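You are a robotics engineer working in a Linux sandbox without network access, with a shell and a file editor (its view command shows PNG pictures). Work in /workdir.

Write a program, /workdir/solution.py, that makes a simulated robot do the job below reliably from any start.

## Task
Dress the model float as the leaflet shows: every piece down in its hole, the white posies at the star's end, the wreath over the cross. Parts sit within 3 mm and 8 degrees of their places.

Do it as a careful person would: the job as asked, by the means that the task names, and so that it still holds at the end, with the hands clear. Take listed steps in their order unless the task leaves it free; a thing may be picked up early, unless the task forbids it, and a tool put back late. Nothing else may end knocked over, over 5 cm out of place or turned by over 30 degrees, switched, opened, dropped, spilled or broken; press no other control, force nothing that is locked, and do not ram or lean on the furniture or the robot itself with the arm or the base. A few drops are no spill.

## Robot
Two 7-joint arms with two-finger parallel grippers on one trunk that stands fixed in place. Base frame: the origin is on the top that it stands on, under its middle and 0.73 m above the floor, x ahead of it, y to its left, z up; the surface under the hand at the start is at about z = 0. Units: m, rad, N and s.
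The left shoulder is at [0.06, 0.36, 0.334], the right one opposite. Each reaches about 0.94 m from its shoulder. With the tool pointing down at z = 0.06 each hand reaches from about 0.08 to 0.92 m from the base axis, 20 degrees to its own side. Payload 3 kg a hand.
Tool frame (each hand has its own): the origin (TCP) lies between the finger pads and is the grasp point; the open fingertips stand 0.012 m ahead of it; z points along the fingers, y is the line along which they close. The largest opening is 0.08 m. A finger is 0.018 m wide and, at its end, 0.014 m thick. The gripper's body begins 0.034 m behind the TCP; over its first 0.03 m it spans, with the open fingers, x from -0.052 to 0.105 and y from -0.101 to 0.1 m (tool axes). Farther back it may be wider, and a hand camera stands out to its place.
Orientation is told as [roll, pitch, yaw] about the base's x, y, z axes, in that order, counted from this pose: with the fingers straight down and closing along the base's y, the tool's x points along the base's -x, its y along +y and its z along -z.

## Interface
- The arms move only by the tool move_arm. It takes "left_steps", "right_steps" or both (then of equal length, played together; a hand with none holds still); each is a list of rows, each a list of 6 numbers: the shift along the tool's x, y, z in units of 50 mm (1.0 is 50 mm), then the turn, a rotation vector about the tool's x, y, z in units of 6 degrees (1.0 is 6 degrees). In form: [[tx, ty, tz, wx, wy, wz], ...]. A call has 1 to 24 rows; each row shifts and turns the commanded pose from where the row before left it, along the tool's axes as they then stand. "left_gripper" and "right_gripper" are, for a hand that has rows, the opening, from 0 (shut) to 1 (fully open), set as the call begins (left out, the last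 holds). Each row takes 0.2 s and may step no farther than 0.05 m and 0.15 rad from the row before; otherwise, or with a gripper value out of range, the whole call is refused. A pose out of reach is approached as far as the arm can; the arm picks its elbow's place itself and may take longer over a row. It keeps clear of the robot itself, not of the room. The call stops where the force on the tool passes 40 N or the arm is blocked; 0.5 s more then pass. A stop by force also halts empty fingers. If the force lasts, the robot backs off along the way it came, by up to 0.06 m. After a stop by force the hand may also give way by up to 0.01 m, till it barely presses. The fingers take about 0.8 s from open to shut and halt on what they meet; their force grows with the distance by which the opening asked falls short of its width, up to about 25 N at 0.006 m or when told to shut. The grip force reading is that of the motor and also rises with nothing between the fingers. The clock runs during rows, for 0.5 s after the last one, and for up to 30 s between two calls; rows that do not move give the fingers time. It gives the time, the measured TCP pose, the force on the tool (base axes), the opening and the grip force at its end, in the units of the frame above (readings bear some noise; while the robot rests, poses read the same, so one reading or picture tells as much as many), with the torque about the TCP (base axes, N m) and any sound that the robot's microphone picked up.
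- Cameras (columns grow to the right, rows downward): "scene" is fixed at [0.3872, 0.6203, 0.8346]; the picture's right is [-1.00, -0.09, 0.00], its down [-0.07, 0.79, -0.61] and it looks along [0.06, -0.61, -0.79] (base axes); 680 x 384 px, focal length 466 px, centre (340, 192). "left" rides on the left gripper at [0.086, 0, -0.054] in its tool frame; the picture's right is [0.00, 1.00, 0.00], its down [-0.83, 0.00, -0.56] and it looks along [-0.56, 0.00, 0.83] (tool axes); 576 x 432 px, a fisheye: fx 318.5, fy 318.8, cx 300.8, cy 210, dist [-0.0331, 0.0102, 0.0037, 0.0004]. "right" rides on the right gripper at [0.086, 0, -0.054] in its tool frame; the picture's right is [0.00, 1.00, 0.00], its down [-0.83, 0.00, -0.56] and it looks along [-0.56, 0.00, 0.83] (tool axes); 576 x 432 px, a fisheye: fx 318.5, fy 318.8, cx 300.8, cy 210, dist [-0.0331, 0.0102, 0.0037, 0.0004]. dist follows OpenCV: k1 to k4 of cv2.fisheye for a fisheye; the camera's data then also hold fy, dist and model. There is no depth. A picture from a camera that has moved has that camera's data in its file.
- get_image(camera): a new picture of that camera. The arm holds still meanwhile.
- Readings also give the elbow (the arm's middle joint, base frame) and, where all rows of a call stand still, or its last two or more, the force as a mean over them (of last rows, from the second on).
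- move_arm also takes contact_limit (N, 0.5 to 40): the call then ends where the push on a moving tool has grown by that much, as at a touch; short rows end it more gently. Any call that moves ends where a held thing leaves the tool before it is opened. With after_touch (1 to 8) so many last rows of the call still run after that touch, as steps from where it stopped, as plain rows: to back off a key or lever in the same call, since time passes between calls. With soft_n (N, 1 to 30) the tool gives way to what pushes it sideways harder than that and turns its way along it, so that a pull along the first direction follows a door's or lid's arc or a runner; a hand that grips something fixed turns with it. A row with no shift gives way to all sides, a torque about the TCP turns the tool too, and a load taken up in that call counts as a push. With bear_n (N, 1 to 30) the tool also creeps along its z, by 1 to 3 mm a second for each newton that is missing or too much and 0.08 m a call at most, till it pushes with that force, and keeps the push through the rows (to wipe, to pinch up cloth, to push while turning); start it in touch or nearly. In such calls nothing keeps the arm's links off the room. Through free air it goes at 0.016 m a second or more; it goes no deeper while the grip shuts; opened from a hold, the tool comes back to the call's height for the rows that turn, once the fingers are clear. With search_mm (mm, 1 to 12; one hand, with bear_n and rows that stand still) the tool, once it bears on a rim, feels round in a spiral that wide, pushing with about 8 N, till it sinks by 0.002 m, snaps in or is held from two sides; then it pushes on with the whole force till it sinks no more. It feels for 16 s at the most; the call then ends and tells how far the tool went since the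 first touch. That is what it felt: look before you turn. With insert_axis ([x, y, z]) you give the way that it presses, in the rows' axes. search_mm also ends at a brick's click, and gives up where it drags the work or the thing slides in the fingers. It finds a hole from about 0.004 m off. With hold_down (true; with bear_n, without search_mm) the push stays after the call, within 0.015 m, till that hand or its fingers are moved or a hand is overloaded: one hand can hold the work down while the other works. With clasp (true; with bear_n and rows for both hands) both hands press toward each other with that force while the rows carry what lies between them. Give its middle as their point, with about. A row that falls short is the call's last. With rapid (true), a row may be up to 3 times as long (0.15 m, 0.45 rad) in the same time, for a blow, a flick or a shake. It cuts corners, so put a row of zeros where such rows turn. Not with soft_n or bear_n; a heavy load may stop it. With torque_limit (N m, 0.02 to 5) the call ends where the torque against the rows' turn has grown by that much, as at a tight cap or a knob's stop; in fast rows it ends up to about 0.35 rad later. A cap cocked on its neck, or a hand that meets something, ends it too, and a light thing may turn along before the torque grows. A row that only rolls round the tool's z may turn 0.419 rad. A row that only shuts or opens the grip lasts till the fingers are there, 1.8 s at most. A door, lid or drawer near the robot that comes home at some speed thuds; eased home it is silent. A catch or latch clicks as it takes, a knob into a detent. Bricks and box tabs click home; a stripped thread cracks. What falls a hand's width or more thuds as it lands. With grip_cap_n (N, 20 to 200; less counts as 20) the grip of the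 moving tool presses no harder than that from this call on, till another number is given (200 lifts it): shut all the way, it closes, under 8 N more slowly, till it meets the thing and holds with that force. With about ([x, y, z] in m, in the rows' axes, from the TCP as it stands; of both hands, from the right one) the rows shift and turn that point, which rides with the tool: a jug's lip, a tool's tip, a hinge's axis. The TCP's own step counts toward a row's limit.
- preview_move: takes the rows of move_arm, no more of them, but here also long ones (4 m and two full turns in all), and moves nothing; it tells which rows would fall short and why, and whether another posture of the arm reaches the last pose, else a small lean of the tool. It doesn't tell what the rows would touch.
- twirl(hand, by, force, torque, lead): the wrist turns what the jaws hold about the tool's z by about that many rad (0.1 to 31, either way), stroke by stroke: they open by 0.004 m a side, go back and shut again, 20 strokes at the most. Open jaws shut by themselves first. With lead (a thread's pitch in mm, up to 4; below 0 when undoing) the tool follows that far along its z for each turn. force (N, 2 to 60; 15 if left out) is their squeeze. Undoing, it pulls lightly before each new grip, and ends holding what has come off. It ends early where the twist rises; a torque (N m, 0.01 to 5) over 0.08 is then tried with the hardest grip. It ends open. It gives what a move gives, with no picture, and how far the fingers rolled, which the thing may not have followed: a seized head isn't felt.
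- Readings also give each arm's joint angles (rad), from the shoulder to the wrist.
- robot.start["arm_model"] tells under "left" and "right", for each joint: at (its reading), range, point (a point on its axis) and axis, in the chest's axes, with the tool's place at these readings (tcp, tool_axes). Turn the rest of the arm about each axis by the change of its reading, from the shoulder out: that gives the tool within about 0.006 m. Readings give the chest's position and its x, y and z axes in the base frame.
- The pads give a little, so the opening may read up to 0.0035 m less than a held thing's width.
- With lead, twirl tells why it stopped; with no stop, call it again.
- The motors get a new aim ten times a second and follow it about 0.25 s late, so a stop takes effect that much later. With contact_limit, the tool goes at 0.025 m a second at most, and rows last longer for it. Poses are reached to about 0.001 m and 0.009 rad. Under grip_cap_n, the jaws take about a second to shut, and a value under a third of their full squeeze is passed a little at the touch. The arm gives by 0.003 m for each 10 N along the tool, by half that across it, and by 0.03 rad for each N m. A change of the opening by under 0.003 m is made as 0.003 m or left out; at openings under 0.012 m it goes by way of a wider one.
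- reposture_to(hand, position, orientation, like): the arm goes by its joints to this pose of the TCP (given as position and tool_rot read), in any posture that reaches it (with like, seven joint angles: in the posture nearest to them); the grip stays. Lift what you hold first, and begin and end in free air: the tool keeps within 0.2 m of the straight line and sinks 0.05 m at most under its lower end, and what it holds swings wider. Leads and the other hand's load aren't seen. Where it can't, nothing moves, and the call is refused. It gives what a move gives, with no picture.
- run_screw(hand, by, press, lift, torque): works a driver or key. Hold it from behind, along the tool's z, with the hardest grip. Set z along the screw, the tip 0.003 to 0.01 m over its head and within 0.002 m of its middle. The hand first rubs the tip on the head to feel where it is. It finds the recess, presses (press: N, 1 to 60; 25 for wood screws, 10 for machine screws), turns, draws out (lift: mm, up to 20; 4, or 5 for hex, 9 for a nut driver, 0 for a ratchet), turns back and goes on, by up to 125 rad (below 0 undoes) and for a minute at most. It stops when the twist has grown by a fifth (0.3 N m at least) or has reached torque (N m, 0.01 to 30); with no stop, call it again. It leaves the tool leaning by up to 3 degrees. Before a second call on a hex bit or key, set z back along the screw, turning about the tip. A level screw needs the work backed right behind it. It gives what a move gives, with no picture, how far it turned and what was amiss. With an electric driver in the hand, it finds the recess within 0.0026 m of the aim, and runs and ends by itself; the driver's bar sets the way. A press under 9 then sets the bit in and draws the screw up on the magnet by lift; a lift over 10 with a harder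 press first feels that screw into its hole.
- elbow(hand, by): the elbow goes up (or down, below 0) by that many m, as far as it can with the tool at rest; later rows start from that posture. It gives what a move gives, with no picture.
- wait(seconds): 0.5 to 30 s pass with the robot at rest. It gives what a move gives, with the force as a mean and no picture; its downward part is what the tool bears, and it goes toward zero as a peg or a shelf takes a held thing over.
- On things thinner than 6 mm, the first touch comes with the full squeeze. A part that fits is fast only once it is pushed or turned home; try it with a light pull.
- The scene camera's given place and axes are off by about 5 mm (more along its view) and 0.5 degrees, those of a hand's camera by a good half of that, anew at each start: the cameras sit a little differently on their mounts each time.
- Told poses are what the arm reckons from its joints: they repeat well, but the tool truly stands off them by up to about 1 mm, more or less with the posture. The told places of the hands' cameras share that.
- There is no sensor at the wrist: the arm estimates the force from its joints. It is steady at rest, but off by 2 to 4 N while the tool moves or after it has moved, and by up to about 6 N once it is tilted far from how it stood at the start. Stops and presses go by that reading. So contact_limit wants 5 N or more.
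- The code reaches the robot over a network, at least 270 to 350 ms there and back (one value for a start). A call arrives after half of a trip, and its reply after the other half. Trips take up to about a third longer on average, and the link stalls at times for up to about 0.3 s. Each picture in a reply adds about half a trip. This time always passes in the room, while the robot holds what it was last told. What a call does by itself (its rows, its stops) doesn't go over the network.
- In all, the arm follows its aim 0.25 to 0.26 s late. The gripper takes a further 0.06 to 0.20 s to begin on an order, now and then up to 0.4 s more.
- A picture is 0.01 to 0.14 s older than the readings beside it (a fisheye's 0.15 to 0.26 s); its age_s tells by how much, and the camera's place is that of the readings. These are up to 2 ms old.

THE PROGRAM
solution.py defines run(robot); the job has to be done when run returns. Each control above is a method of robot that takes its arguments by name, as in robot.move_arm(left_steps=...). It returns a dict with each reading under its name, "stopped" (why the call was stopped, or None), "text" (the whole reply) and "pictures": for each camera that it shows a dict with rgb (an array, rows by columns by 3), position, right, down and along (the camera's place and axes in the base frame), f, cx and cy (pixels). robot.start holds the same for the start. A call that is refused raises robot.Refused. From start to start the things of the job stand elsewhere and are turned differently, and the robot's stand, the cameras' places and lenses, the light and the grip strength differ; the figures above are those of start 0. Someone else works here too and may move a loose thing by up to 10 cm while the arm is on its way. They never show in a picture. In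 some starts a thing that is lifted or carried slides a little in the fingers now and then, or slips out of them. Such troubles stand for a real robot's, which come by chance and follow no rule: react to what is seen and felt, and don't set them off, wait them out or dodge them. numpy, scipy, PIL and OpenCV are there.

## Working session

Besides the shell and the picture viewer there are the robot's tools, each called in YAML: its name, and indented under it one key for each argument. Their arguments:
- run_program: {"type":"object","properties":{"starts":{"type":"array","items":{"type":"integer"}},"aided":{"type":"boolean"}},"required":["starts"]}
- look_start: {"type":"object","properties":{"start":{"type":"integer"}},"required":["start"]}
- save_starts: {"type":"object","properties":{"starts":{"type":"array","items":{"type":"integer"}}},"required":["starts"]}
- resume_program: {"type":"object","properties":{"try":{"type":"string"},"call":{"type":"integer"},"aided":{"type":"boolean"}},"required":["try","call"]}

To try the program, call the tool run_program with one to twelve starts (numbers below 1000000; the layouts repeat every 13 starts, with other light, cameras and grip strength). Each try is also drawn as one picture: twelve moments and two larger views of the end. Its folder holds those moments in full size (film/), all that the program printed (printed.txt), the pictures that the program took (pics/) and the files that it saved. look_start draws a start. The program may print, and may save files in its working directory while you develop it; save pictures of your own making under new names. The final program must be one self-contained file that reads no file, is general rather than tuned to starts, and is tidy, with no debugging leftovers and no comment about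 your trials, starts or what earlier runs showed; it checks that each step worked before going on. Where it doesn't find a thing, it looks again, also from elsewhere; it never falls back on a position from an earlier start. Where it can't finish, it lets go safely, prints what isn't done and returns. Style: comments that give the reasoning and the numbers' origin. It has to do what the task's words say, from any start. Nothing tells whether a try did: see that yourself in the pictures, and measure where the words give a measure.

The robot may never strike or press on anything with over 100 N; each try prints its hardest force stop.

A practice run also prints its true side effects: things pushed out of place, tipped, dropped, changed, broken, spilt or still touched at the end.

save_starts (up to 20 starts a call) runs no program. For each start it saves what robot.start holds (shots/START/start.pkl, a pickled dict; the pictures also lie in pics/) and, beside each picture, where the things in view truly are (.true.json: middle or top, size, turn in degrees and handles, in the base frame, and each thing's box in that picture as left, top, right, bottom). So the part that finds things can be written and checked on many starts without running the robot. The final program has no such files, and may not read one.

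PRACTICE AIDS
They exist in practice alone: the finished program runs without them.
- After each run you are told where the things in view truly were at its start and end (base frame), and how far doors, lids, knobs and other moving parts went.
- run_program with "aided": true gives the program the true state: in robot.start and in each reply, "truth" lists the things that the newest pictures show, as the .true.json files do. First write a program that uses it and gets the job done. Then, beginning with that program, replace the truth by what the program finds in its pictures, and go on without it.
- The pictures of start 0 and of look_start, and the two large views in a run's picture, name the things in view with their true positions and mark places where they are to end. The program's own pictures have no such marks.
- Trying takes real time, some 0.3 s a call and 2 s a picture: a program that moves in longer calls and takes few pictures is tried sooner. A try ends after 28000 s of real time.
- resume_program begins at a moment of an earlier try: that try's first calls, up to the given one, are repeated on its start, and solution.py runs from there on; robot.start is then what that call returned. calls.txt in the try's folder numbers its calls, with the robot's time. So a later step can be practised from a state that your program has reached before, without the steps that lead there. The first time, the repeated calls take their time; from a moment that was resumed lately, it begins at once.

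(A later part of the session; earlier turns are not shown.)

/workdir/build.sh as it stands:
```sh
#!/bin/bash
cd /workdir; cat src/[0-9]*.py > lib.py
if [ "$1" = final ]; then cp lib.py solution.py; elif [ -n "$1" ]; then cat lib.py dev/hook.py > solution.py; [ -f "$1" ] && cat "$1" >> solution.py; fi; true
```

run_program:
  starts: [1306,1318,1334,1351,1361,1367,1388,1395,1404,1418,1437,1454]

```text
start 1306: the program ran to its end; ended at 1267 s after 776 calls; force stops 0; side effects: none; picture: runs/036_start1306/film.png
truly, at the start (base frame, m): model float middle [0.429, 0.018, 0.054], turned 138.0 degrees; white posy middle [0.717, -0.156, 0.044], turned 135.0 degrees; pink posy middle [0.704, -0.24, 0.013], turned -17.0 degrees; brass knocker middle [0.575, -0.025, 0.009], turned 28.0 degrees; gilt candlestick middle [0.647, -0.329, 0.026], turned 178.0 degrees; gilt candlestick middle [0.625, -0.16, 0.034], turned 135.0 degrees; little taper middle [0.581, -0.116, 0.037], turned 135.0 degrees; little lantern middle [0.621, -0.252, 0.054], turned 135.0 degrees; little lantern middle [0.577, -0.208, 0.054], turned 135.0 degrees; little taper middle [0.533, -0.164, 0.037], turned 135.0 degrees; wooden cross middle [0.529, -0.256, 0.076], turned 135.0 degrees; yellow wreath middle [0.353, 0.212, 0.027], turned 137.0 degrees; pink posy middle [0.364, 0.316, 0.013], turned -36.0 degrees; white posy middle [0.3, 0.072, 0.027], turned 147.0 degrees; little taper middle [0.307, 0.162, 0.037], turned 137.0 degrees; gilt candlestick middle [0.261, 0.204, 0.034], turned 137.0 degrees
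truly, at the end (base frame, m): model float middle [0.429, 0.017, 0.054], turned 138.0 degrees; white posy middle [0.521, -0.004, 0.104], turned 158.0 degrees; pink posy middle [0.337, 0.038, 0.104], turned 157.0 degrees; brass knocker middle [0.513, 0.112, 0.089], turned -42.0 degrees; gilt candlestick middle [0.503, 0.048, 0.122], turned -155.0 degrees; gilt candlestick middle [0.452, 0.093, 0.122], turned 166.0 degrees; little taper middle [0.503, 0.048, 0.166], turned 145.0 degrees; little lantern middle [0.576, 0.056, 0.114], turned 164.0 degrees; little lantern middle [0.452, 0.167, 0.114], turned 164.0 degrees; little taper middle [0.452, 0.094, 0.166], turned -179.0 degrees; wooden cross middle [0.429, 0.017, 0.185], turned 138.0 degrees; yellow wreath middle [0.429, 0.017, 0.228], turned 126.0 degrees; pink posy middle [0.46, -0.072, 0.104], turned 72.0 degrees; white posy middle [0.397, 0.106, 0.104], turned 82.0 degrees; little taper middle [0.356, -0.013, 0.166], turned 118.0 degrees; gilt candlestick middle [0.406, -0.059, 0.122], turned 97.0 degrees
[776] The float is dressed.
[776] END cpu 184 rss 245 MB t 1266

start 1318: the program ran to its end; ended at 1491 s after 896 calls; force stops 0; side effects: none; picture: runs/036_start1318/film.png
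truly, at the start (base frame, m): model float middle [0.384, -0.036, 0.054], turned 130.0 degrees; white posy middle [0.658, -0.312, 0.013], turned 96.0 degrees; pink posy middle [0.787, -0.203, 0.013], turned -69.0 degrees; brass knocker middle [0.548, -0.065, 0.009], turned -148.0 degrees; gilt candlestick middle [0.669, -0.204, 0.034], turned 135.0 degrees; gilt candlestick middle [0.579, -0.38, 0.026], turned -125.0 degrees; little taper middle [0.581, -0.116, 0.037], turned 135.0 degrees; little lantern middle [0.621, -0.252, 0.054], turned 135.0 degrees; little lantern middle [0.577, -0.208, 0.054], turned 135.0 degrees; little taper middle [0.533, -0.164, 0.037], turned 135.0 degrees; wooden cross middle [0.529, -0.256, 0.076], turned 135.0 degrees; yellow wreath middle [0.354, 0.201, 0.027], turned 136.0 degrees; pink posy middle [0.309, 0.244, 0.044], turned 136.0 degrees; white posy middle [0.265, 0.287, 0.044], turned 136.0 degrees; little taper middle [0.307, 0.152, 0.037], turned 136.0 degrees; gilt candlestick middle [0.262, 0.195, 0.034], turned 136.0 degrees
truly, at the end (base frame, m): model float middle [0.384, -0.036, 0.054], turned 130.0 degrees; white posy middle [0.366, 0.057, 0.104], turned -16.0 degrees; pink posy middle [0.295, -0.003, 0.104], turned -66.0 degrees; brass knocker middle [0.481, 0.046, 0.089], turned -49.0 degrees; gilt candlestick middle [0.417, 0.036, 0.122], turned 172.0 degrees; gilt candlestick middle [0.461, -0.015, 0.122], turned -84.0 degrees; little taper middle [0.461, -0.015, 0.166], turned 143.0 degrees; little lantern middle [0.535, -0.018, 0.114], turned 156.0 degrees; little lantern middle [0.428, 0.109, 0.114], turned 164.0 degrees; little taper middle [0.417, 0.035, 0.166], turned 147.0 degrees; wooden cross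 middle [0.384, -0.035, 0.185], turned 130.0 degrees; yellow wreath middle [0.385, -0.035, 0.228], turned 113.0 degrees; pink posy middle [0.403, -0.129, 0.104], turned 100.0 degrees; white posy middle [0.472, -0.07, 0.104], turned 83.0 degrees; little taper middle [0.307, -0.056, 0.166], turned 122.0 degrees; gilt candlestick middle [0.351, -0.109, 0.122], turned 93.0 degrees
[377] Setback: the white posy isn't where it was.
[896] The float is dressed.
[896] END cpu 224 rss 280 MB t 1491

start 1334: the program ran to its end; ended at 1284 s after 799 calls; force stops 0; side effects: none; picture: runs/036_start1334/film.png
truly, at the start (base frame, m): model float middle [0.422, -0.003, 0.054], turned -50.0 degrees; white posy middle [0.75, -0.22, 0.013], turned 54.0 degrees; pink posy middle [0.654, -0.295, 0.019], turned 52.0 degrees; brass knocker middle [0.556, -0.053, 0.009], turned 40.0 degrees; gilt candlestick middle [0.73, -0.236, 0.026], turned 95.0 degrees; gilt candlestick middle [0.684, -0.257, 0.026], turned 163.0 degrees; little taper middle [0.581, -0.116, 0.037], turned 135.0 degrees; little lantern middle [0.621, -0.252, 0.054], turned 135.0 degrees; little lantern middle [0.577, -0.208, 0.054], turned 135.0 degrees; little taper middle [0.533, -0.164, 0.037], turned 135.0 degrees; wooden cross middle [0.529, -0.256, 0.076], turned 135.0 degrees; yellow wreath middle [0.356, 0.205, 0.027], turned 135.0 degrees; pink posy middle [0.313, 0.249, 0.044], turned 135.0 degrees; white posy middle [0.269, 0.293, 0.044], turned 135.0 degrees; little taper middle [0.308, 0.157, 0.037], turned 135.0 degrees; gilt candlestick middle [0.264, 0.201, 0.034], turned 135.0 degrees
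truly, at the end (base frame, m): model float middle [0.422, -0.003, 0.054], turned -50.0 degrees; white posy middle [0.439, -0.097, 0.104], turned -77.0 degrees; pink posy middle [0.51, -0.039, 0.104], turned 79.0 degrees; brass knocker middle [0.324, -0.084, 0.089], turned 130.0 degrees; gilt candlestick middle [0.344, -0.023, 0.122], turned 130.0 degrees; gilt candlestick middle [0.388, -0.076, 0.122], turned -169.0 degrees; little taper middle [0.388, -0.076, 0.166], turned 146.0 degrees; little lantern middle [0.271, -0.02, 0.114], turned -180.0 degrees; little lantern middle [0.376, -0.148, 0.114], turned 153.0 degrees; little taper middle [0.344, -0.023, 0.166], turned 169.0 degrees; wooden cross middle [0.421, -0.004, 0.185], turned 129.0 degrees; yellow wreath middle [0.422, -0.004, 0.228], turned 106.0 degrees; pink posy middle [0.404, 0.09, 0.104], turned 118.0 degrees; white posy middle [0.333, 0.031, 0.104], turned 127.0 degrees; little taper middle [0.456, 0.069, 0.166], turned 96.0 degrees; gilt candlestick middle [0.456, 0.069, 0.122], turned 105.0 degrees
[122] Setback: the mound doesn't go into its place.
[195] Setback: the knocker isn't where the right hand should hold it.
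[799] The float is dressed.
[799] END cpu 198 rss 308 MB t 1284

start 1351: the program ran to its end; ended at 1825 s after 1082 calls; force stops 0; side effects: none; picture: runs/036_start1351/film.png
truly, at the start (base frame, m): model float middle [0.455, 0.01, 0.054], turned -41.0 degrees; white posy middle [0.66, -0.297, 0.013], turned 84.0 degrees; pink posy middle [0.651, -0.383, 0.013], turned 110.0 degrees; brass knocker middle [0.743, -0.083, 0.009], turned 6.0 degrees; gilt candlestick middle [0.669, -0.211, 0.034], turned 133.0 degrees; gilt candlestick middle [0.732, -0.248, 0.026], turned 132.0 degrees; little taper middle [0.585, -0.12, 0.037], turned 133.0 degrees; little lantern middle [0.619, -0.257, 0.054], turned 133.0 degrees; little lantern middle [0.577, -0.212, 0.054], turned 133.0 degrees; little taper middle [0.535, -0.166, 0.037], turned 133.0 degrees; wooden cross middle [0.527, -0.258, 0.076], turned 133.0 degrees; yellow wreath middle [0.356, 0.205, 0.027], turned 135.0 degrees; pink posy middle [0.313, 0.249, 0.044], turned 135.0 degrees; white posy middle [0.351, 0.313, 0.013], turned -79.0 degrees; little taper middle [0.308, 0.157, 0.037], turned 135.0 degrees; gilt candlestick middle [0.057, 0.185, 0.011], turned -149.0 degrees
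truly, at the end (base frame, m): model float middle [0.455, 0.01, 0.054], turned -41.0 degrees; white posy middle [0.363, 0.029, 0.104], turned 3.0 degrees; pink posy middle [0.548, -0.01, 0.104], turned -57.0 degrees; brass knocker middle [0.373, -0.086, 0.089], turned 139.0 degrees; gilt candlestick middle [0.434, -0.066, 0.122], turned 153.0 degrees; gilt candlestick middle [0.383, -0.023, 0.122], turned 173.0 degrees; little taper middle [0.383, -0.023, 0.166], turned 148.0 degrees; little lantern middle [0.31, -0.032, 0.114], turned 174.0 degrees; little lantern middle [0.434, -0.14, 0.114], turned 145.0 degrees; little taper middle [0.528, 0.042, 0.166], turned 132.0 degrees; wooden cross middle [0.456, 0.01, 0.185], turned 139.0 degrees; yellow wreath middle [0.455, 0.011, 0.228], turned 110.0 degrees; pink posy middle [0.423, 0.099, 0.104], turned 106.0 degrees; white posy middle [0.489, -0.079, 0.104], turned 46.0 degrees; little taper middle [0.477, 0.086, 0.166], turned 108.0 degrees; gilt candlestick middle [0.477, 0.087, 0.122], turned -177.0 degrees
[212] Setback: the knocker doesn't go into its place.
[301] Setback: the candlestick has slipped out of the fingers.
[589] Setback: the white posy doesn't go into its place.
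[1082] The float is dressed.
[1082] END cpu 269 rss 309 MB t 1825

start 1361: the program ran to its end; ended at 1453 s after 899 calls; force stops 0; side effects: none; picture: runs/036_start1361/film.png
truly, at the start (base frame, m): model float middle [0.417, -0.004, 0.054], turned -28.0 degrees; white posy middle [0.717, -0.156, 0.044], turned 135.0 degrees; pink posy middle [0.673, -0.112, 0.044], turned 135.0 degrees; brass knocker middle [0.629, -0.068, 0.029], turned 135.0 degrees; gilt candlestick middle [0.654, -0.305, 0.026], turned -41.0 degrees; gilt candlestick middle [0.73, -0.252, 0.011], turned 48.0 degrees; little taper middle [0.581, -0.116, 0.037], turned 135.0 degrees; little lantern middle [0.621, -0.252, 0.054], turned 135.0 degrees; little lantern middle [0.577, -0.208, 0.054], turned 135.0 degrees; little taper middle [0.533, -0.164, 0.037], turned 135.0 degrees; wooden cross middle [0.529, -0.256, 0.076], turned 135.0 degrees; yellow wreath middle [0.356, 0.205, 0.027], turned 135.0 degrees; pink posy middle [0.313, 0.249, 0.044], turned 135.0 degrees; white posy middle [0.269, 0.293, 0.044], turned 135.0 degrees; little taper middle [0.308, 0.157, 0.037], turned 135.0 degrees; gilt candlestick middle [0.264, 0.201, 0.034], turned 135.0 degrees
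truly, at the end (base frame, m): model float middle [0.417, -0.005, 0.054], turned -28.0 degrees; white posy middle [0.322, -0.007, 0.104], turned 170.0 degrees; pink posy middle [0.365, 0.074, 0.104], turned 171.0 degrees; brass knocker middle [0.356, -0.117, 0.089], turned 151.0 degrees; gilt candlestick middle [0.353, -0.053, 0.122], turned -1.0 degrees; gilt candlestick middle [0.42, 0.074, 0.122], turned -130.0 degrees; little taper middle [0.353, -0.053, 0.166], turned 149.0 degrees; little lantern middle [0.283, -0.078, 0.114], turned -173.0 degrees; little lantern middle [0.429, -0.157, 0.114], turned 146.0 degrees; little taper middle [0.48, 0.042, 0.166], turned 163.0 degrees; wooden cross middle [0.417, -0.006, 0.185], turned 152.0 degrees; yellow wreath middle [0.417, -0.005, 0.228], turned 107.0 degrees; pink posy middle [0.512, -0.004, 0.104], turned 107.0 degrees; white posy middle [0.468, -0.085, 0.104], turned 81.0 degrees; little taper middle [0.42, 0.074, 0.166], turned 133.0 degrees; gilt candlestick middle [0.412, -0.085, 0.122], turned 98.0 degrees
[340] Setback: the candlestick isn't where the right hand should hold it.
[606] Setback: the right hand can't get there from its posture.
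[899] The float is dressed.
[899] END cpu 263 rss 286 MB t 1453

start 1367: the program ran to its end; ended at 1364 s after 863 calls; force stops 0; side effects: none; picture: runs/036_start1367/film.png
truly, at the start (base frame, m): model float middle [0.399, -0.036, 0.054], turned 150.0 degrees; white posy middle [0.684, -0.294, 0.013], turned 168.0 degrees; pink posy middle [0.657, -0.346, 0.013], turned -99.0 degrees; brass knocker middle [0.69, -0.004, 0.009], turned -42.0 degrees; gilt candlestick middle [0.736, -0.223, 0.026], turned -63.0 degrees; gilt candlestick middle [0.765, -0.188, 0.026], turned -125.0 degrees; little taper middle [0.581, -0.116, 0.037], turned 135.0 degrees; little lantern middle [0.621, -0.252, 0.054], turned 135.0 degrees; little lantern middle [0.577, -0.208, 0.054], turned 135.0 degrees; little taper middle [0.533, -0.164, 0.037], turned 135.0 degrees; wooden cross middle [0.529, -0.256, 0.076], turned 135.0 degrees; yellow wreath middle [0.346, 0.19, 0.027], turned 133.0 degrees; pink posy middle [0.304, 0.235, 0.044], turned 133.0 degrees; white posy middle [0.261, 0.28, 0.044], turned 133.0 degrees; little taper middle [0.296, 0.143, 0.037], turned 133.0 degrees; gilt candlestick middle [0.254, 0.189, 0.034], turned 133.0 degrees
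truly, at the end (base frame, m): model float middle [0.399, -0.036, 0.054], turned 150.0 degrees; white posy middle [0.351, 0.046, 0.104], turned -97.0 degrees; pink posy middle [0.305, -0.033, 0.104], turned -147.0 degrees; brass knocker middle [0.463, 0.074, 0.089], turned -31.0 degrees; gilt candlestick middle [0.465, 0.009, 0.122], turned -33.0 degrees; gilt candlestick middle [0.406, 0.044, 0.122], turned -87.0 degrees; little taper middle [0.465, 0.009, 0.166], turned 152.0 degrees; little lantern middle [0.535, 0.032, 0.114], turned 168.0 degrees; little lantern middle [0.392, 0.115, 0.114], turned 173.0 degrees; little taper middle [0.406, 0.044, 0.166], turned 161.0 degrees; wooden cross middle [0.399, -0.036, 0.185], turned 150.0 degrees; yellow wreath middle [0.399, -0.035, 0.228], turned 96.0 degrees; pink posy middle [0.447, -0.118, 0.104], turned 75.0 degrees; white posy middle [0.494, -0.038, 0.104], turned 92.0 degrees; little taper middle [0.334, -0.081, 0.166], turned 122.0 degrees; gilt candlestick middle [0.393, -0.115, 0.122], turned 92.0 degrees
[615] Setback: the hands met.
[627] Setback: the left hand can't get there from its posture.
[637] Setback: the left hand can't get there from its posture.
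[863] The float is dressed.
[863] END cpu 178 rss 272 MB t 1364

start 1388: the program ran to its end; ended at 1359 s after 842 calls; force stops 0; side effects: none; picture: runs/036_start1388/film.png
truly, at the start (base frame, m): model float middle [0.433, 0.01, 0.054], turned 143.0 degrees; white posy middle [0.793, -0.169, 0.013], turned 142.0 degrees; pink posy middle [0.677, -0.269, 0.013], turned 130.0 degrees; brass knocker middle [0.754, -0.06, 0.009], turned -61.0 degrees; gilt candlestick middle [0.758, -0.201, 0.026], turned -106.0 degrees; gilt candlestick middle [0.558, -0.388, 0.026], turned 104.0 degrees; little taper middle [0.581, -0.116, 0.037], turned 135.0 degrees; little lantern middle [0.621, -0.252, 0.054], turned 135.0 degrees; little lantern middle [0.462, -0.164, 0.047], turned -122.0 degrees; little taper middle [0.533, -0.164, 0.037], turned 135.0 degrees; wooden cross middle [0.529, -0.256, 0.076], turned 135.0 degrees; yellow wreath middle [0.356, 0.205, 0.027], turned 135.0 degrees; pink posy middle [0.313, 0.249, 0.044], turned 135.0 degrees; white posy middle [0.269, 0.293, 0.044], turned 135.0 degrees; little taper middle [0.308, 0.157, 0.037], turned 135.0 degrees; gilt candlestick middle [0.264, 0.201, 0.034], turned 135.0 degrees
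truly, at the end (base frame, m): model float middle [0.433, 0.01, 0.054], turned 143.0 degrees; white posy middle [0.393, 0.097, 0.104], turned 147.0 degrees; pink posy middle [0.339, 0.023, 0.104], turned 7.0 degrees; brass knocker middle [0.509, 0.112, 0.089], turned 145.0 degrees; gilt candlestick middle [0.448, 0.089, 0.122], turned -67.0 degrees; gilt candlestick middle [0.503, 0.048, 0.122], turned 153.0 degrees; little taper middle [0.504, 0.048, 0.166], turned 141.0 degrees; little lantern middle [0.575, 0.063, 0.114], turned 168.0 degrees; little lantern middle [0.423, -0.141, 0.114], turned -132.0 degrees; little taper middle [0.363, -0.027, 0.166], turned 146.0 degrees; wooden cross middle [0.432, 0.01, 0.185], turned 144.0 degrees; yellow wreath middle [0.433, 0.01, 0.228], turned 128.0 degrees; pink posy middle [0.471, -0.077, 0.104], turned 98.0 degrees; white posy middle [0.527, -0.002, 0.104], turned 88.0 degrees; little taper middle [0.417, -0.068, 0.166], turned 95.0 degrees; gilt candlestick middle [0.417, -0.068, 0.122], turned 93.0 degrees
[842] The float is dressed.
[842] END cpu 180 rss 305 MB t 1359

start 1395: the program ran to its end; ended at 1168 s after 725 calls; force stops 0; side effects: none; picture: runs/036_start1395/film.png
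truly, at the start (base frame, m): model float middle [0.434, 0.013, 0.054], turned 140.0 degrees; white posy middle [0.663, -0.297, 0.013], turned -63.0 degrees; pink posy middle [0.601, -0.369, 0.013], turned 38.0 degrees; brass knocker middle [0.629, -0.068, 0.029], turned 135.0 degrees; gilt candlestick middle [0.718, -0.261, 0.026], turned -135.0 degrees; gilt candlestick middle [0.765, -0.197, 0.026], turned 179.0 degrees; little taper middle [0.581, -0.116, 0.037], turned 135.0 degrees; little lantern middle [0.621, -0.252, 0.054], turned 135.0 degrees; little lantern middle [0.456, -0.161, 0.041], turned -101.0 degrees; little taper middle [0.533, -0.164, 0.037], turned 135.0 degrees; wooden cross middle [0.529, -0.256, 0.076], turned 135.0 degrees; yellow wreath middle [0.355, 0.175, 0.027], turned 136.0 degrees; pink posy middle [0.31, 0.218, 0.044], turned 136.0 degrees; white posy middle [0.26, 0.387, 0.013], turned 139.0 degrees; little taper middle [0.308, 0.126, 0.037], turned 136.0 degrees; gilt candlestick middle [0.181, 0.261, 0.026], turned -58.0 degrees
truly, at the end (base frame, m): model float middle [0.434, 0.013, 0.054], turned 140.0 degrees; white posy middle [0.401, 0.102, 0.104], turned -167.0 degrees; pink posy middle [0.341, 0.032, 0.104], turned -50.0 degrees; brass knocker middle [0.516, 0.11, 0.089], turned 140.0 degrees; gilt candlestick middle [0.506, 0.046, 0.122], turned -99.0 degrees; gilt candlestick middle [0.454, 0.091, 0.122], turned -145.0 degrees; little taper middle [0.506, 0.046, 0.166], turned 153.0 degrees; little lantern middle [0.579, 0.056, 0.114], turned 162.0 degrees; little lantern middle [0.288, -0.03, 0.114], turned -84.0 degrees; little taper middle [0.413, -0.063, 0.166], turned 177.0 degrees; wooden cross middle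 [0.433, 0.013, 0.185], turned 140.0 degrees; yellow wreath middle [0.433, 0.013, 0.228], turned 141.0 degrees; pink posy middle [0.468, -0.075, 0.104], turned 90.0 degrees; white posy middle [0.527, -0.006, 0.104], turned -100.0 degrees; little taper middle [0.455, 0.091, 0.166], turned 131.0 degrees; gilt candlestick middle [0.361, -0.019, 0.122], turned -62.0 degrees
[725] The float is dressed.
[725] END cpu 175 rss 305 MB t 1168

start 1404: the program ran to its end; ended at 1119 s after 704 calls; force stops 0; side effects: none; picture: runs/036_start1404/film.png
truly, at the start (base frame, m): model float middle [0.446, -0.024, 0.054], turned 136.0 degrees; white posy middle [0.717, -0.156, 0.044], turned 135.0 degrees; pink posy middle [0.661, -0.347, 0.013], turned 97.0 degrees; brass knocker middle [0.629, -0.068, 0.029], turned 135.0 degrees; gilt candlestick middle [0.669, -0.204, 0.034], turned 135.0 degrees; gilt candlestick middle [0.777, -0.211, 0.026], turned 21.0 degrees; little taper middle [0.581, -0.116, 0.037], turned 135.0 degrees; little lantern middle [0.621, -0.252, 0.054], turned 135.0 degrees; little lantern middle [0.577, -0.208, 0.054], turned 135.0 degrees; little taper middle [0.533, -0.164, 0.037], turned 135.0 degrees; wooden cross middle [0.529, -0.256, 0.076], turned 135.0 degrees; yellow wreath middle [0.334, 0.187, 0.027], turned 132.0 degrees; pink posy middle [0.292, 0.233, 0.044], turned 132.0 degrees; white posy middle [0.25, 0.279, 0.044], turned 132.0 degrees; little taper middle [0.283, 0.142, 0.037], turned 132.0 degrees; gilt candlestick middle [0.242, 0.188, 0.034], turned 132.0 degrees
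truly, at the end (base frame, m): model float middle [0.446, -0.024, 0.054], turned 136.0 degrees; white posy middle [0.538, -0.049, 0.104], turned 146.0 degrees; pink posy middle [0.355, 0.001, 0.104], turned -21.0 degrees; brass knocker middle [0.535, 0.067, 0.089], turned 136.0 degrees; gilt candlestick middle [0.473, 0.051, 0.122], turned 171.0 degrees; gilt candlestick middle [0.521, 0.005, 0.122], turned 39.0 degrees; little taper middle [0.521, 0.005, 0.166], turned 143.0 degrees; little lantern middle [0.594, 0.009, 0.114], turned 146.0 degrees; little lantern middle [0.475, 0.125, 0.114], turned 163.0 degrees; little taper middle [0.421, -0.098, 0.166], turned 130.0 degrees; wooden cross middle [0.446, -0.025, 0.185], turned 136.0 degrees; yellow wreath middle [0.446, -0.023, 0.228], turned 102.0 degrees; pink posy middle [0.474, -0.114, 0.104], turned 94.0 degrees; white posy middle [0.419, 0.067, 0.104], turned 87.0 degrees; little taper middle [0.372, -0.052, 0.166], turned 90.0 degrees; gilt candlestick middle [0.42, -0.098, 0.122], turned 81.0 degrees
[704] The float is dressed.
[704] END cpu 162 rss 302 MB t 1118

start 1418: the program ran to its end; ended at 2970 s after 1777 calls; force stops 1, the hardest at 49 N; side effects: may white on the floor; picture: runs/036_start1418/film.png
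truly, at the start (base frame, m): model float middle [0.406, -0.005, 0.054], turned 134.0 degrees; white posy middle [0.685, -0.256, 0.013], turned -24.0 degrees; pink posy middle [0.649, -0.331, 0.013], turned -177.0 degrees; brass knocker middle [0.629, -0.068, 0.029], turned 135.0 degrees; gilt candlestick middle [0.572, -0.386, 0.011], turned 26.0 degrees; gilt candlestick middle [0.738, -0.237, 0.026], turned -144.0 degrees; little taper middle [0.581, -0.116, 0.037], turned 135.0 degrees; little lantern middle [0.621, -0.252, 0.054], turned 135.0 degrees; little lantern middle [0.577, -0.208, 0.054], turned 135.0 degrees; little taper middle [0.533, -0.164, 0.037], turned 135.0 degrees; wooden cross middle [0.529, -0.256, 0.076], turned 135.0 degrees; yellow wreath middle [0.356, 0.205, 0.027], turned 135.0 degrees; pink posy middle [0.313, 0.249, 0.044], turned 135.0 degrees; white posy middle [0.269, 0.293, 0.044], turned 135.0 degrees; little taper middle [0.308, 0.157, 0.037], turned 135.0 degrees; gilt candlestick middle [0.12, 0.204, 0.026], turned 58.0 degrees
truly, at the end (base frame, m): model float middle [0.406, -0.005, 0.054], turned 134.0 degrees; pink posy middle [0.316, 0.022, 0.104], turned 86.0 degrees; brass knocker middle [0.497, 0.084, 0.089], turned 135.0 degrees; gilt candlestick middle [0.378, -0.079, 0.122], turned -165.0 degrees; gilt candlestick middle [0.482, 0.021, 0.122], turned -95.0 degrees; little taper middle [0.434, 0.07, 0.166], turned 156.0 degrees; little lantern middle [0.555, 0.025, 0.114], turned 173.0 degrees; little lantern middle [0.439, 0.144, 0.114], turned 161.0 degrees; little taper middle [0.482, 0.021, 0.166], turned 146.0 degrees; wooden cross middle [0.405, -0.005, 0.185], turned 135.0 degrees; yellow wreath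 middle [0.405, -0.006, 0.228], turned 129.0 degrees; pink posy middle [0.431, -0.096, 0.104], turned 86.0 degrees; white posy middle [0.497, -0.032, 0.104], turned 88.0 degrees; little taper middle [0.331, -0.031, 0.166], turned 112.0 degrees; gilt candlestick middle [0.433, 0.07, 0.122], turned 19.0 degrees; gilt candlestick middle [0.331, -0.031, 0.122], turned -164.0 degrees
[128] Setback: the knocker isn't where it was.
[289] Setback: the right hand didn't get to its aim: stopped in row 3 (right hand): the held thing left the tool; the commanded pose is 
[623] Setback: the right hand didn't get to its aim: stopped (right hand): the held thing left the tool; the commanded pose is now the m
[723] Setback: no white posy is to be seen.
[820] Setback: no white posy is to be seen.
[920] Setback: no white posy is to be seen.
[1383] Setback: the right hand didn't get to its aim: stopped (right hand): the force on the tool passed its limit at 49 N (the readings 
[1475] Setback: no white posy is to be seen.
[1572] Setback: no white posy is to be seen.
[1660] Setback: no white posy is to be seen.
[1777] Not in place: white posy.
[1777] END cpu 453 rss 277 MB t 2970

start 1437: the program ran to its end; ended at 1155 s after 738 calls; force stops 0; side effects: none; picture: runs/036_start1437/film.png
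truly, at the start (base frame, m): model float middle [0.42, 0.043, 0.054], turned 132.0 degrees; white posy middle [0.732, -0.217, 0.013], turned 134.0 degrees; pink posy middle [0.666, -0.123, 0.044], turned 138.0 degrees; brass knocker middle [0.62, -0.082, 0.029], turned 138.0 degrees; gilt candlestick middle [0.67, -0.313, 0.026], turned -131.0 degrees; gilt candlestick middle [0.696, -0.248, 0.026], turned 165.0 degrees; little taper middle [0.574, -0.132, 0.037], turned 138.0 degrees; little lantern middle [0.621, -0.266, 0.054], turned 138.0 degrees; little lantern middle [0.575, -0.224, 0.054], turned 138.0 degrees; little taper middle [0.529, -0.183, 0.037], turned 138.0 degrees; wooden cross middle [0.53, -0.275, 0.076], turned 138.0 degrees; yellow wreath middle [0.356, 0.205, 0.027], turned 135.0 degrees; pink posy middle [0.313, 0.249, 0.044], turned 135.0 degrees; white posy middle [0.269, 0.293, 0.044], turned 135.0 degrees; little taper middle [0.308, 0.157, 0.037], turned 135.0 degrees; gilt candlestick middle [0.264, 0.201, 0.034], turned 135.0 degrees
truly, at the end (base frame, m): model float middle [0.42, 0.043, 0.054], turned 132.0 degrees; white posy middle [0.399, 0.135, 0.104], turned 126.0 degrees; pink posy middle [0.441, -0.05, 0.104], turned 142.0 degrees; brass knocker middle [0.515, 0.127, 0.089], turned 132.0 degrees; gilt candlestick middle [0.451, 0.116, 0.122], turned -89.0 degrees; gilt candlestick middle [0.496, 0.065, 0.122], turned -157.0 degrees; little taper middle [0.451, 0.116, 0.166], turned 169.0 degrees; little lantern middle [0.57, 0.066, 0.114], turned 175.0 degrees; little lantern middle [0.459, 0.189, 0.114], turned 173.0 degrees; little taper middle [0.496, 0.065, 0.166], turned 165.0 degrees; wooden cross middle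 [0.42, 0.042, 0.185], turned 131.0 degrees; yellow wreath middle [0.42, 0.042, 0.228], turned 141.0 degrees; pink posy middle [0.33, 0.073, 0.104], turned 120.0 degrees; white posy middle [0.509, 0.011, 0.104], turned 90.0 degrees; little taper middle [0.389, -0.03, 0.166], turned 121.0 degrees; gilt candlestick middle [0.389, -0.031, 0.122], turned 115.0 degrees
[738] The float is dressed.
[738] END cpu 157 rss 302 MB t 1155

start 1454: the program ran to its end; ended at 1463 s after 905 calls; force stops 0; side effects: none; picture: runs/036_start1454/film.png
truly, at the start (base frame, m): model float middle [0.413, -0.017, 0.054], turned 124.0 degrees; white posy middle [0.715, -0.149, 0.044], turned 136.0 degrees; pink posy middle [0.67, -0.106, 0.044], turned 136.0 degrees; brass knocker middle [0.709, -0.036, 0.009], turned 112.0 degrees; gilt candlestick middle [0.65, -0.311, 0.026], turned 138.0 degrees; gilt candlestick middle [0.609, -0.355, 0.026], turned -13.0 degrees; little taper middle [0.578, -0.113, 0.037], turned 136.0 degrees; little lantern middle [0.621, -0.247, 0.054], turned 136.0 degrees; little lantern middle [0.576, -0.205, 0.054], turned 136.0 degrees; little taper middle [0.531, -0.162, 0.037], turned 136.0 degrees; wooden cross middle [0.529, -0.254, 0.076], turned 136.0 degrees; yellow wreath middle [0.347, 0.176, 0.027], turned 134.0 degrees; pink posy middle [0.341, 0.324, 0.013], turned -11.0 degrees; white posy middle [0.26, 0.265, 0.044], turned 134.0 degrees; little taper middle [0.298, 0.129, 0.037], turned 134.0 degrees; gilt candlestick middle [0.255, 0.173, 0.034], turned 134.0 degrees
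truly, at the end (base frame, m): model float middle [0.413, -0.017, 0.054], turned 124.0 degrees; white posy middle [0.498, -0.06, 0.104], turned 149.0 degrees; pink posy middle [0.422, -0.112, 0.104], turned 143.0 degrees; brass knocker middle [0.518, 0.054, 0.089], turned -56.0 degrees; gilt candlestick middle [0.454, 0.052, 0.122], turned 164.0 degrees; gilt candlestick middle [0.492, -0.005, 0.122], turned 17.0 degrees; little taper middle [0.492, -0.005, 0.166], turned 134.0 degrees; little lantern middle [0.564, -0.014, 0.114], turned 158.0 degrees; little lantern middle [0.471, 0.122, 0.114], turned 170.0 degrees; little taper middle [0.455, 0.052, 0.166], turned 146.0 degrees; wooden cross middle [0.413, -0.017, 0.185], turned 127.0 degrees; yellow wreath middle [0.413, -0.017, 0.228], turned 129.0 degrees; pink posy middle [0.329, 0.026, 0.104], turned 108.0 degrees; white posy middle [0.405, 0.077, 0.104], turned 114.0 degrees; little taper middle [0.373, -0.086, 0.166], turned 96.0 degrees; gilt candlestick middle [0.373, -0.086, 0.122], turned 86.0 degrees
[129] Setback: the right hand can't reach its aim.
[131] Setback: the right hand can't reach its aim.
[133] Setback: the right hand can't reach its aim.
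[205] Setback: the knocker doesn't go into its place.
[407] Setback: the candlestick isn't where the right hand should hold it.
[414] Setback: the candlestick isn't where the right hand should hold it.
[905] The float is dressed.
[905] END cpu 204 rss 303 MB t 1463
```

```bash
cd /workdir && ./build.sh final; L=runs/036_start1418/log.txt; a=$(grep -n "^    \[600\]\|^    \[601\]" $L | head -1 | cut -d: -f1); sed -n "$((a-25)),$((a+60))p" $L | grep -v "fit confirm\|fit measure " | cut -c1-230
```

```text
      fit hand_over pink posy n307 s0.68 w0.67 d[-0.  -0.   0.3] r[ 0.  -0.1 -0.2] 
    [586] t1007 l move n2 cont=6 [416.5 -37.1 280. ] q [0.1 0.5 0.4 1.9 1.  1.7 0.5] F [2. 3. 2.] w35.3   
    [587] t1008 l move n1 grip=0.0 [416.5 -36.8 280.1] q [0.1 0.5 0.4 1.9 1.  1.7 0.5] F [1. 3. 2.] w27.6   
    [588] t1010 r move n1 grip=0.42 [392.8 -50.4 283.4] q [ 0.5 -0.2  0.1  2.4  0.4  1.  -0.1] F [1. 0. 1.] w33.6   
    [589] t1012 r move n5 [408.8 -69.5 359.5] q [ 0.6 -0.3  0.   2.3  0.3  1.2 -0.1] F [ 1.  0. -0.] w33.6   
    [590] look left v187
      fit find_load pink posy n233 s0.78 w0.78 d[-0.1  0.   0.4] r[-0.   0.  -0.3] 
      load pink posy [ 9.4  0.  44.2] [-0.21 -0.   -0.98] doubts 0
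> seat left pink posy@[83. 46.] 
    [591] t1016 r repo n0 [ 391.2 -514.9  387.3] q [-0.4 -0.6 -0.   2.5 -0.   1.2 -0.8] F [ 1. -1.  0.] w33.6   
    [592] t1018 l repo n0 [299.6  36.  245.7] q [ 0.8 -0.2  0.2  2.5  0.1  1.   0.2] F [ 1.  1. -0.] w27.6   
    [594] t1019 l move n1 [299.5  36.5 215.2] q [ 0.8 -0.2  0.2  2.6  0.1  0.9  0.2] F [0. 0. 1.] w27.6   
    [595] look left v188
      fit find_load pink posy n239 s0.75 w0.75 d[-0.  -0.4 -0. ] r[-0.4  0.2  0.3] 
      load pink posy [ 8.7 -0.5 44.2] [-0.2   0.01 -0.98] doubts 0
    [596] t1022 l repo n0 [315.1  22.3 176.9] q [ 0.8 -0.1  0.2  2.8  0.   0.3  0. ] F [1. 1. 2.] w27.6   
    [597] look left v189
      fit find_load pink posy n240 s0.73 w0.72 d[-0.1 -0.4  0. ] r[-0.3  0.3  0.2] 
      load pink posy [ 8.7 -0.5 44.2] [-0.2   0.01 -0.98] doubts 0
    [599] t1026 l move n3 cont=6 [315.   22.4 140.6] q [ 0.7 -0.   0.2  2.8 -0.1  0.2  0.1] F [3. 0. 1.] w27.6   
    [600] look left v190
      fit find_load pink posy n239 s0.73 w0.72 d[-0.1 -0.3  0. ] r[-0.4  0.5  0.2] 
      load pink posy [ 8.8 -0.6 44.2] [-0.2   0.01 -0.98] doubts 0
    [602] t1029 l move n6 cont=6 [315.7  22.  126.1] q [ 0.7  0.   0.2  2.8 -0.1  0.1  0.2] F [ 2. -0.  4.] w27.6 stopped in row 6 (left hand): TOUCH  
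    [603] look left v191
      fit find_load pink posy n221 s0.72 w0.72 d[ 0.3 -0.6  0.1] r[-0.1  0.2  0.2] 
      load pink posy [ 8.3 -0.3 44.2] [-0.2   0.   -0.98] doubts 0
> let_go left  
    [604] t1030 l move n1 grip=0.58 [315.7  22.  126. ] q [ 0.7  0.   0.2  2.8 -0.1  0.1  0.2] F [ 2. -1.  3.] w45.8   
    [605] t1032 l move n6 [314.7  22.  176.1] q [ 0.8 -0.1  0.2  2.8  0.   0.3  0. ] F [ 1.  0. -0.] w45.8   
    [606] look left v192
      fit shows pink posy n197 s0.72 w0.67 d[ 0.6 -0.5  0. ] r[-0.  -0.   0.1] 
  chose <white posy [ 685. -256.   12.] right other24 m3.0 tilt4 op78 sk13 ptilt85> 1.1s
> take <white posy [ 685. -256.   12.] right other24 m3.0 tilt4 op78 sk13 ptilt85> 
    [607] t1037 l repo n0 [392.  515.  387.8] q [-0.4 -0.6 -0.   2.5 -0.   1.3 -0.8] F [ 2. -0. -2.] w45.8   
    [608] t1040 r repo n0 [ 699.7 -266.4  144.6] q [ 0.2  0.5 -0.   1.9 -0.2  0.6 -2.2] F [2. 1. 0.] w33.6   
    [610] t1042 r move n1 grip=1.0 [ 698.7 -267.2  144.2] q [ 0.2  0.5 -0.   1.9 -0.2  0.6 -2.2] F [ 1.  0. -1.] w79.8   
    [611] look right v193
  chose <white posy [ 684. -256.   12.] right other24 m3.0 tilt5 op78 sk11 ptilt85> 1.2s
    [613] t1047 r move n7 grip=0.98 [ 685.9 -254.4   72.4] q [ 0.1  0.7  0.   1.8 -0.1  0.8 -2.3] F [ 1. -0. -1.] w79.8   
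    [614] look right v194
    [616] t1050 r move n4 cont=6 [ 684.1 -256.2   18.7] q [ 0.1  0.8  0.   1.8 -0.1  0.7 -2.2] F [ 2.  0. -1.] w79.8   
    [617] t1052 r move n1 grip=0.0 [ 684.4 -256.2   18.7] q [ 0.1  0.8  0.   1.8 -0.1  0.7 -2.2] F [ 1. -0.  1.] w70.3   
    [618] t1054 r move n6 [ 683.9 -256.2   47.9] q [ 0.1  0.7  0.   1.8 -0.1  0.7 -2.2] F [ 2. -1. -1.] w70.3   
    [619] look right v195
      fit find_load white posy n266 s0.67 w0.64 d[-0.3  0.   0.1] r[ 2.5 -1.3  5.4] 
      load white posy [ -2.7 -23.7   5.1] [0.1  0.99 0.04] doubts 0
> lay_down right
    [621] t1058 r move n4 [ 683.4 -257.2  188.1] q [ 0.1  0.5  0.1  1.8 -0.1  1.  -2.3] F [ 2. -0. -2.] w70.3   
    OTHER POSTURE [ 0.12  0.39  0.02  1.91 -0.04  0.91 -1.94] [-0.1   0.08 -0.01  2.35  0.05  0.85  0.23]
    [623] t1061 r repo n0 [ 668.1 -280.9  189.6] q [ 0.1  0.4  0.   1.9 -0.   0.9 -1.9] F [ 1.  0. -0.] w0.0 stopped (right hand): the held thing left the tool  
PRINT Setback: the right hand didn't get to its aim: stopped (right hand): the held thing left the tool; the commanded pose is now the measured one.
> survey
    [625] t1063 r move n4 [ 667.7 -280.8  330.4] q [ 0.1  0.2  0.   1.8 -0.   1.2 -1.9] F [ 2. -1. -2.] w0.0   
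    [626] t1066 r repo n0 [ 391.4 -514.5  387.7] q [-0.4 -0.6 -0.   2.5 -0.   1.2 -0.8] F [ 1. -1.  0.] w0.0   
    [627] t1068 l repo n0 [310.5 298.3 303.3] q [ 0.2 -0.6  0.   2.6  0.1  1.5  0.1] F [2. 1. 3.] w45.8   
    [629] t1070 l move n1 grip=1.0 [310.8 298.6 302. ] q [ 0.2 -0.5  0.   2.6  0.1  1.5  0.1] F [2. 0. 4.] w79.8   
    [630] look left v196
    [631] t1074 l repo n0 [481.3  46.3 302.7] q [0.3 0.1 0.2 2.  0.5 1.3 0.9] F [2. 2. 1.] w79.8   
    [632] look left v197
    [634] t1076 l move n1 [482.1  45.1 333.3] q [0.3 0.1 0.2 2.  0.5 1.4 0.9] F [3. 2. 2.] w79.8   
    [635] t1079 l repo n0 [455.5 -31.7 332.8] q [ 0.7  0.4  0.1  1.4 -0.1  1.9 -0.1] F [-0.  2.  2.] w79.8   
    [637] t1080 l move n1 grip=1.0 [455.1 -31.9 303. ] q [ 0.7  0.4  0.1  1.5 -0.1  1.8 -0.1] F [ 0. -0.  3.] w79.8   
    [638] look left v198
    [639] t1083 l repo n0 [411.8  35.8 302.3] q [ 0.7 -0.1  0.2  2.3 -0.4  1.1 -1.1] F [ 1. -0.  1.] w79.8   
    [640] look left v199
    [642] t1085 l move n1 [411.8  35.4 332.1] q [ 0.7 -0.2  0.2  2.3 -0.4  1.2 -1.2] F [-1.  2. -0.] w79.8   
    [643] t1087 l repo n0 [145.4 114.  332. ] q [ 1.1 -0.5  0.2  2.5 -0.1  1.7 -0.3] F [-0.  0.  1.] w79.8   
    [645] t1088 l move n1 grip=1.0 [145.3 114.4 303.4] q [ 1.1 -0.5  0.3  2.6 -0.1  1.6 -0.3] F [1. 2. 2.] w79.8   
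```

```bash
cd /workdir && L=runs/036_start1418/log.txt; a=$(grep -n "^    \[1383\]" $L | head -1 | cut -d: -f1); sed -n "$((a-45)),$((a+12))p" $L | grep -v "fit confirm\|fit measure " | cut -c1-260; grep -h "left the tool" runs/036_*/log.txt runs/025_*/log.txt runs/022_*/log.txt runs/021_*/log.txt runs/020_*/log.txt runs/019_*/log.txt | grep -v PRINT | cut -c1-200
```

```text
    [1344] t2250 l repo n0 [391.6 515.5 387.8] q [-0.4 -0.6 -0.   2.5 -0.   1.2 -0.8] F [1. 1. 2.] w79.8   
    [1345] t2253 r repo n0 [ 685.2 -267.3  302.5] q [ 0.3  0.6 -0.1  1.2 -0.3  1.8 -0.6] F [ 2. -1. -2.] w79.4   
    [1346] look right v403
    [1348] t2255 r move n1 [ 685.  -267.8  332.6] q [ 0.3  0.6 -0.1  1.2 -0.3  1.8 -0.7] F [ 2. -0. -2.] w79.4   
    [1349] t2258 r repo n0 [ 696.1 -148.2  332.5] q [0.2 0.7 0.1 1.  0.2 1.8 0.7] F [ 1. -1. -2.] w79.4   
    [1351] t2260 r move n1 grip=1.0 [ 695.3 -148.5  303.4] q [0.2 0.7 0.1 1.1 0.2 1.7 0.7] F [ 2.  1. -1.] w79.4   
    [1352] look right v404
    [1353] t2262 r repo n0 [ 581.7 -405.8  303.1] q [-0.2  0.3 -0.   1.7  0.3  1.7  0.4] F [ 2. -0. -2.] w79.4   
    [1354] look right v405
    OTHER POSTURE [ 0.28 -0.05  0.32  2.23  0.59  1.07  1.2 ] [ 0.53 -0.04  0.07  2.23  0.58  1.06  1.21]
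    [1355] t2265 r repo n0 [435.9  -8.3 303.4] q [ 0.3 -0.   0.3  2.2  0.6  1.1  1.2] F [ 1.  0. -1.] w79.4   
    [1356] look right v406
    [1357] t2268 r repo n0 [455.4  32.  303.2] q [ 0.7  0.4  0.1  1.5 -0.1  1.8 -0.1] F [ 1.  0. -3.] w79.4   
    [1358] look right v407
    [1359] t2271 r repo n0 [453.5 -25.2 302.5] q [ 0.6 -0.   0.2  2.2 -0.3  1.1 -1.1] F [ 1.  0. -2.] w79.4   
    [1360] look right v408
      fit survey float n3034 s0.56 w0.54 d[-1.   1.4 -0. ] r[ 0.   0.  -0.3] 
      fit take_stock board n694 s0.71 w0.69 d[-0.5  0.6 -0. ] r[-0.  -0.  -0.7] 
      fit take_stock board n714 s0.66 w0.61 d[ 0.3 -0.7  0. ] r[ 0.  0. -0.] 
> search [ -78. -312.    6.]
    [1361] t2284 r repo n0 [ 508.2 -573.8  406.3] q [ 0.4 -0.3 -0.8  2.1  0.   1.2 -0.8] F [ 1.  1. -2.] w79.4   
    [1362] t2286 l repo n0 [530.4 133.9 371.4] q [ 0.3 -0.1  0.1  2.   0.1  1.2 -1.3] F [2. 2. 1.] w79.8   
    [1363] t2289 l repo n0 [ 242.8 -276.7  285.9] q [ 1.   0.5  0.3  1.6  0.2  1.2 -1.9] F [0. 2. 1.] w79.8   
    [1364] look left v409
    [1365] t2293 l repo n0 [531.1 134.3 370.2] q [ 0.3 -0.1  0.1  2.   0.1  1.2 -1.3] F [3. 5. 1.] w79.8   
    [1366] t2295 l repo n0 [391.4 514.7 387.3] q [-0.4 -0.6 -0.   2.5 -0.   1.2 -0.8] F [2. 1. 0.] w79.8   
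    [1367] t2298 r repo n0 [ 563.6 -616.9  391.7] q [ 1.2 -0.3 -1.6  1.9 -0.   1.2 -0.8] F [ 1.  0. -1.] w79.4   
    [1368] t2301 l repo n0 [439.8 148.2 333.5] q [ 0.4 -0.4  0.1  2.5  0.3  1.  -1.1] F [2. 2. 2.] w79.8   
    [1369] t2303 l repo n0 [ 151.1 -124.   268.7] q [ 1.1 -0.1  0.2  2.4  0.5  0.8 -1.5] F [3. 3. 2.] w79.8   
    [1370] look left v410
    [1372] t2306 l move n3 grip=1.0 [ 145.8 -116.4  268.5] q [ 1.1 -0.2  0.2  2.5  0.5  0.7 -1.5] F [1. 2. 2.] w79.8   
    [1373] look left v411
  searched: missing {'white posy': 1} []
> search [-66.   6.   6.]
    [1374] t2309 l repo n0 [436.9 148.9 332.6] q [ 0.4 -0.4  0.1  2.5  0.3  1.  -1.1] F [ 4.  1. -0.] w79.8   
    [1375] t2312 l repo n0 [391.4 515.3 387.5] q [-0.4 -0.6 -0.   2.5 -0.   1.3 -0.8] F [ 2. -0.  0.] w79.8   
    [1376] t2315 r repo n0 [ 391.3 -514.7  387.5] q [-0.4 -0.6 -0.   2.5 -0.   1.3  0.5] F [ 2.  0. -2.] w79.4   
    [1377] t2318 r repo n0 [325.  -74.4 326.9] q [ 0.7 -0.5  0.2  2.6  0.   1.1  1.2] F [ 1.  1. -1.] w79.4   
    [1378] REFUSED right reposture_to [ 0.7 -0.5  0.2  2.6  0.   1.1  1.2] [ 1.8 -0.4  0.3  2.6  0.1  0.9  1.8] the right arm's order was refused: it found no way there; nothing moved
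    [1379] PREVIEW right hand would fall short: row 12, 13, 14, 15, 16 (row 12: the arm would meet the robot's body; short by 0.013 m and 0.017 rad; no clear posture reaches the last pose from here; it does with the tool turned by [-0.262, -0.052, -0.017] rad 
    [1381] t2322 r repo n0 [ 391.5 -514.5  387.6] q [-0.4 -0.6 -0.   2.5  0.   1.3  1.1] F [ 2. -0. -1.] w79.4   
    [1382] t2325 r repo n0 [308.9 -90.9 303. ] q [ 0.7 -0.5  0.1  2.7  0.1  1.   1. ] F [ 2.  0. -2.] w79.4   
    OTHER POSTURE [ 1.17 -0.56  0.17  2.87  0.4   1.41  1.09] [ 1.87 -0.48  0.22  2.86  0.09  0.72  0.95]
    [1383] t2327 r repo n0 [  51.5 -138.4  229.3] q [ 1.2 -0.6  0.2  2.9  0.4  1.4  1.1] F [ 3.  1. -1.] w79.4 stopped (right hand): the force on the tool passed its limit at 49 N (the readings are from after the stop)  
PRINT Setback: the right hand didn't get to its aim: stopped (right hand): the force on the tool passed its limit at 49 N (the readings are from after the stop); the commanded pose is now the measured one.
> survey
    [1385] t2329 r move n3 [  51.6 -139.4  328.5] q [ 1.1 -0.7  0.1  2.7  0.4  1.7  1.2] F [ 2.  1. -4.] w79.4   
    [1386] t2333 r repo n0 [ 391.6 -514.8  387.5] q [-0.4 -0.6 -0.   2.5 -0.   1.2 -0.8] F [ 2.  1. -1.] w79.4   
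    [1387] t2335 l repo n0 [309.8 304.5 303. ] q [ 0.1 -0.6 -0.   2.7  0.2  1.5  0.4] F [3. 2. 2.] w79.8   
    [1388] look left v412
    [1389] t2338 l repo n0 [463.9  58.4 303.3] q [ 0.4 -0.1  0.   2.3  0.7  1.   1.3] F [2. 5. 3.] w79.8   
    [1390] look left v413
    [1391] t2341 l repo n0 [468.7 -14.1 303. ] q [0.6 0.4 0.1 1.6 0.1 1.7 0.3] F [0. 1. 2.] w79.8   
    [1392] look left v414
    OTHER POSTURE [ 0.6  -0.04  0.26  2.17 -0.28  1.31 -0.69] [ 0.72 -0.04  0.14  2.17 -0.29  1.31 -0.69]
    [1393] t2344 l repo n0 [401.4  40.1 302.4] q [ 0.6 -0.   0.3  2.2 -0.3  1.3 -0.7] F [2. 2. 0.] w79.8   
    [300] t560 r move n5 [188.4 284.1  44.3] q [ 1.1  0.7  0.2  1.8  0.1  0.5 -1.4] F [-2. -2.  2.] w0.0 stopped in row 5 (right hand): the held thing left the tool  
    [289] t541 r move n3 [ 737.3 -236.6  172.3] q [ 0.2  0.6  0.   1.6 -0.   0.9 -0.9] F [ 2. -0. -0.] w0.0 stopped in row 3 (right hand): the held thing left the tool  
    [623] t1061 r repo n0 [ 668.1 -280.9  189.6] q [ 0.1  0.4  0.   1.9 -0.   0.9 -1.9] F [ 1.  0. -0.] w0.0 stopped (right hand): the held thing left the tool  
    [502] t876 r move n4 [ 617.7 -257.4  218.8] q [ 0.1  0.2  0.1  2.1 -0.   0.8 -2.6] F [ 0. -3.  0.] w0.0 stopped in row 4 (right hand): the held thing left the tool  
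    [681] t1120 r move n6 [ 581.2 -115.5   84.1] q [ 0.4  0.5  0.1  2.1 -0.1  0.5 -1.1] F [-0. -0. -0.] w0.0 stopped in row 6 (right hand): the held thing left the tool  
    [131] t254 r move n3 [167.9 104.9 164.5] q [ 1.1  0.1  0.3  2.5 -0.   0.6 -2. ] F [-1. -0. -2.] w0.0 stopped in row 3 (right hand): the held thing left the tool  
    [427] t819 r repo n0 [ 477.2 -103.1  258. ] q [ 0.3  0.  -0.   2.4  1.2  1.2 -1.5] F [-3.  1.  4.] w0.0 stopped (right hand): the held thing left the tool  
    [206] t353 r move n6 [ 668.5 -203.4   80.9] q [ 0.2  0.6  0.   1.9 -0.   0.6 -2.8] F [-1.  2.  1.] w0.0 stopped in row 6 (right hand): the held thing left the tool  
    [410] t693 r repo n0 [524.1  -2.7 292.9] q [ 0.4  0.2  0.3  2.  -0.2  1.1 -0.4] F [-1.  1.  1.] w0.0 stopped (right hand): the held thing left the tool  
    [549] t978 r move n9 [ 575.9 -211.8  160.3] q [ 0.2  0.2  0.1  2.3 -0.   0.6 -3.1] F [-0. -1.  0.] w0.0 stopped in row 2 (right hand): the held thing left the tool  
    [103] t212 r repo n0 [ 413.3 -123.2  290.4] q [ 0.5 -0.3  0.1  2.5  0.   0.9 -0.4] F [-0. -1.  2.] w0.0 stopped (right hand): the held thing left the tool  
    [584] t945 r move n13 [ 581.8 -117.   176.1] q [ 0.4  0.3  0.1  2.1 -0.   0.7  0.3] F [0. 0. 1.] w0.0 stopped in row 3 (right hand): the held thing left the tool  
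    [712] t1145 r move n6 [308.  127.1  84.3] q [ 0.7  0.4  0.3  2.2 -0.3  0.5 -1. ] F [-1.  1. -1.] w0.0 stopped in row 6 (right hand): the held thing left the tool  
```

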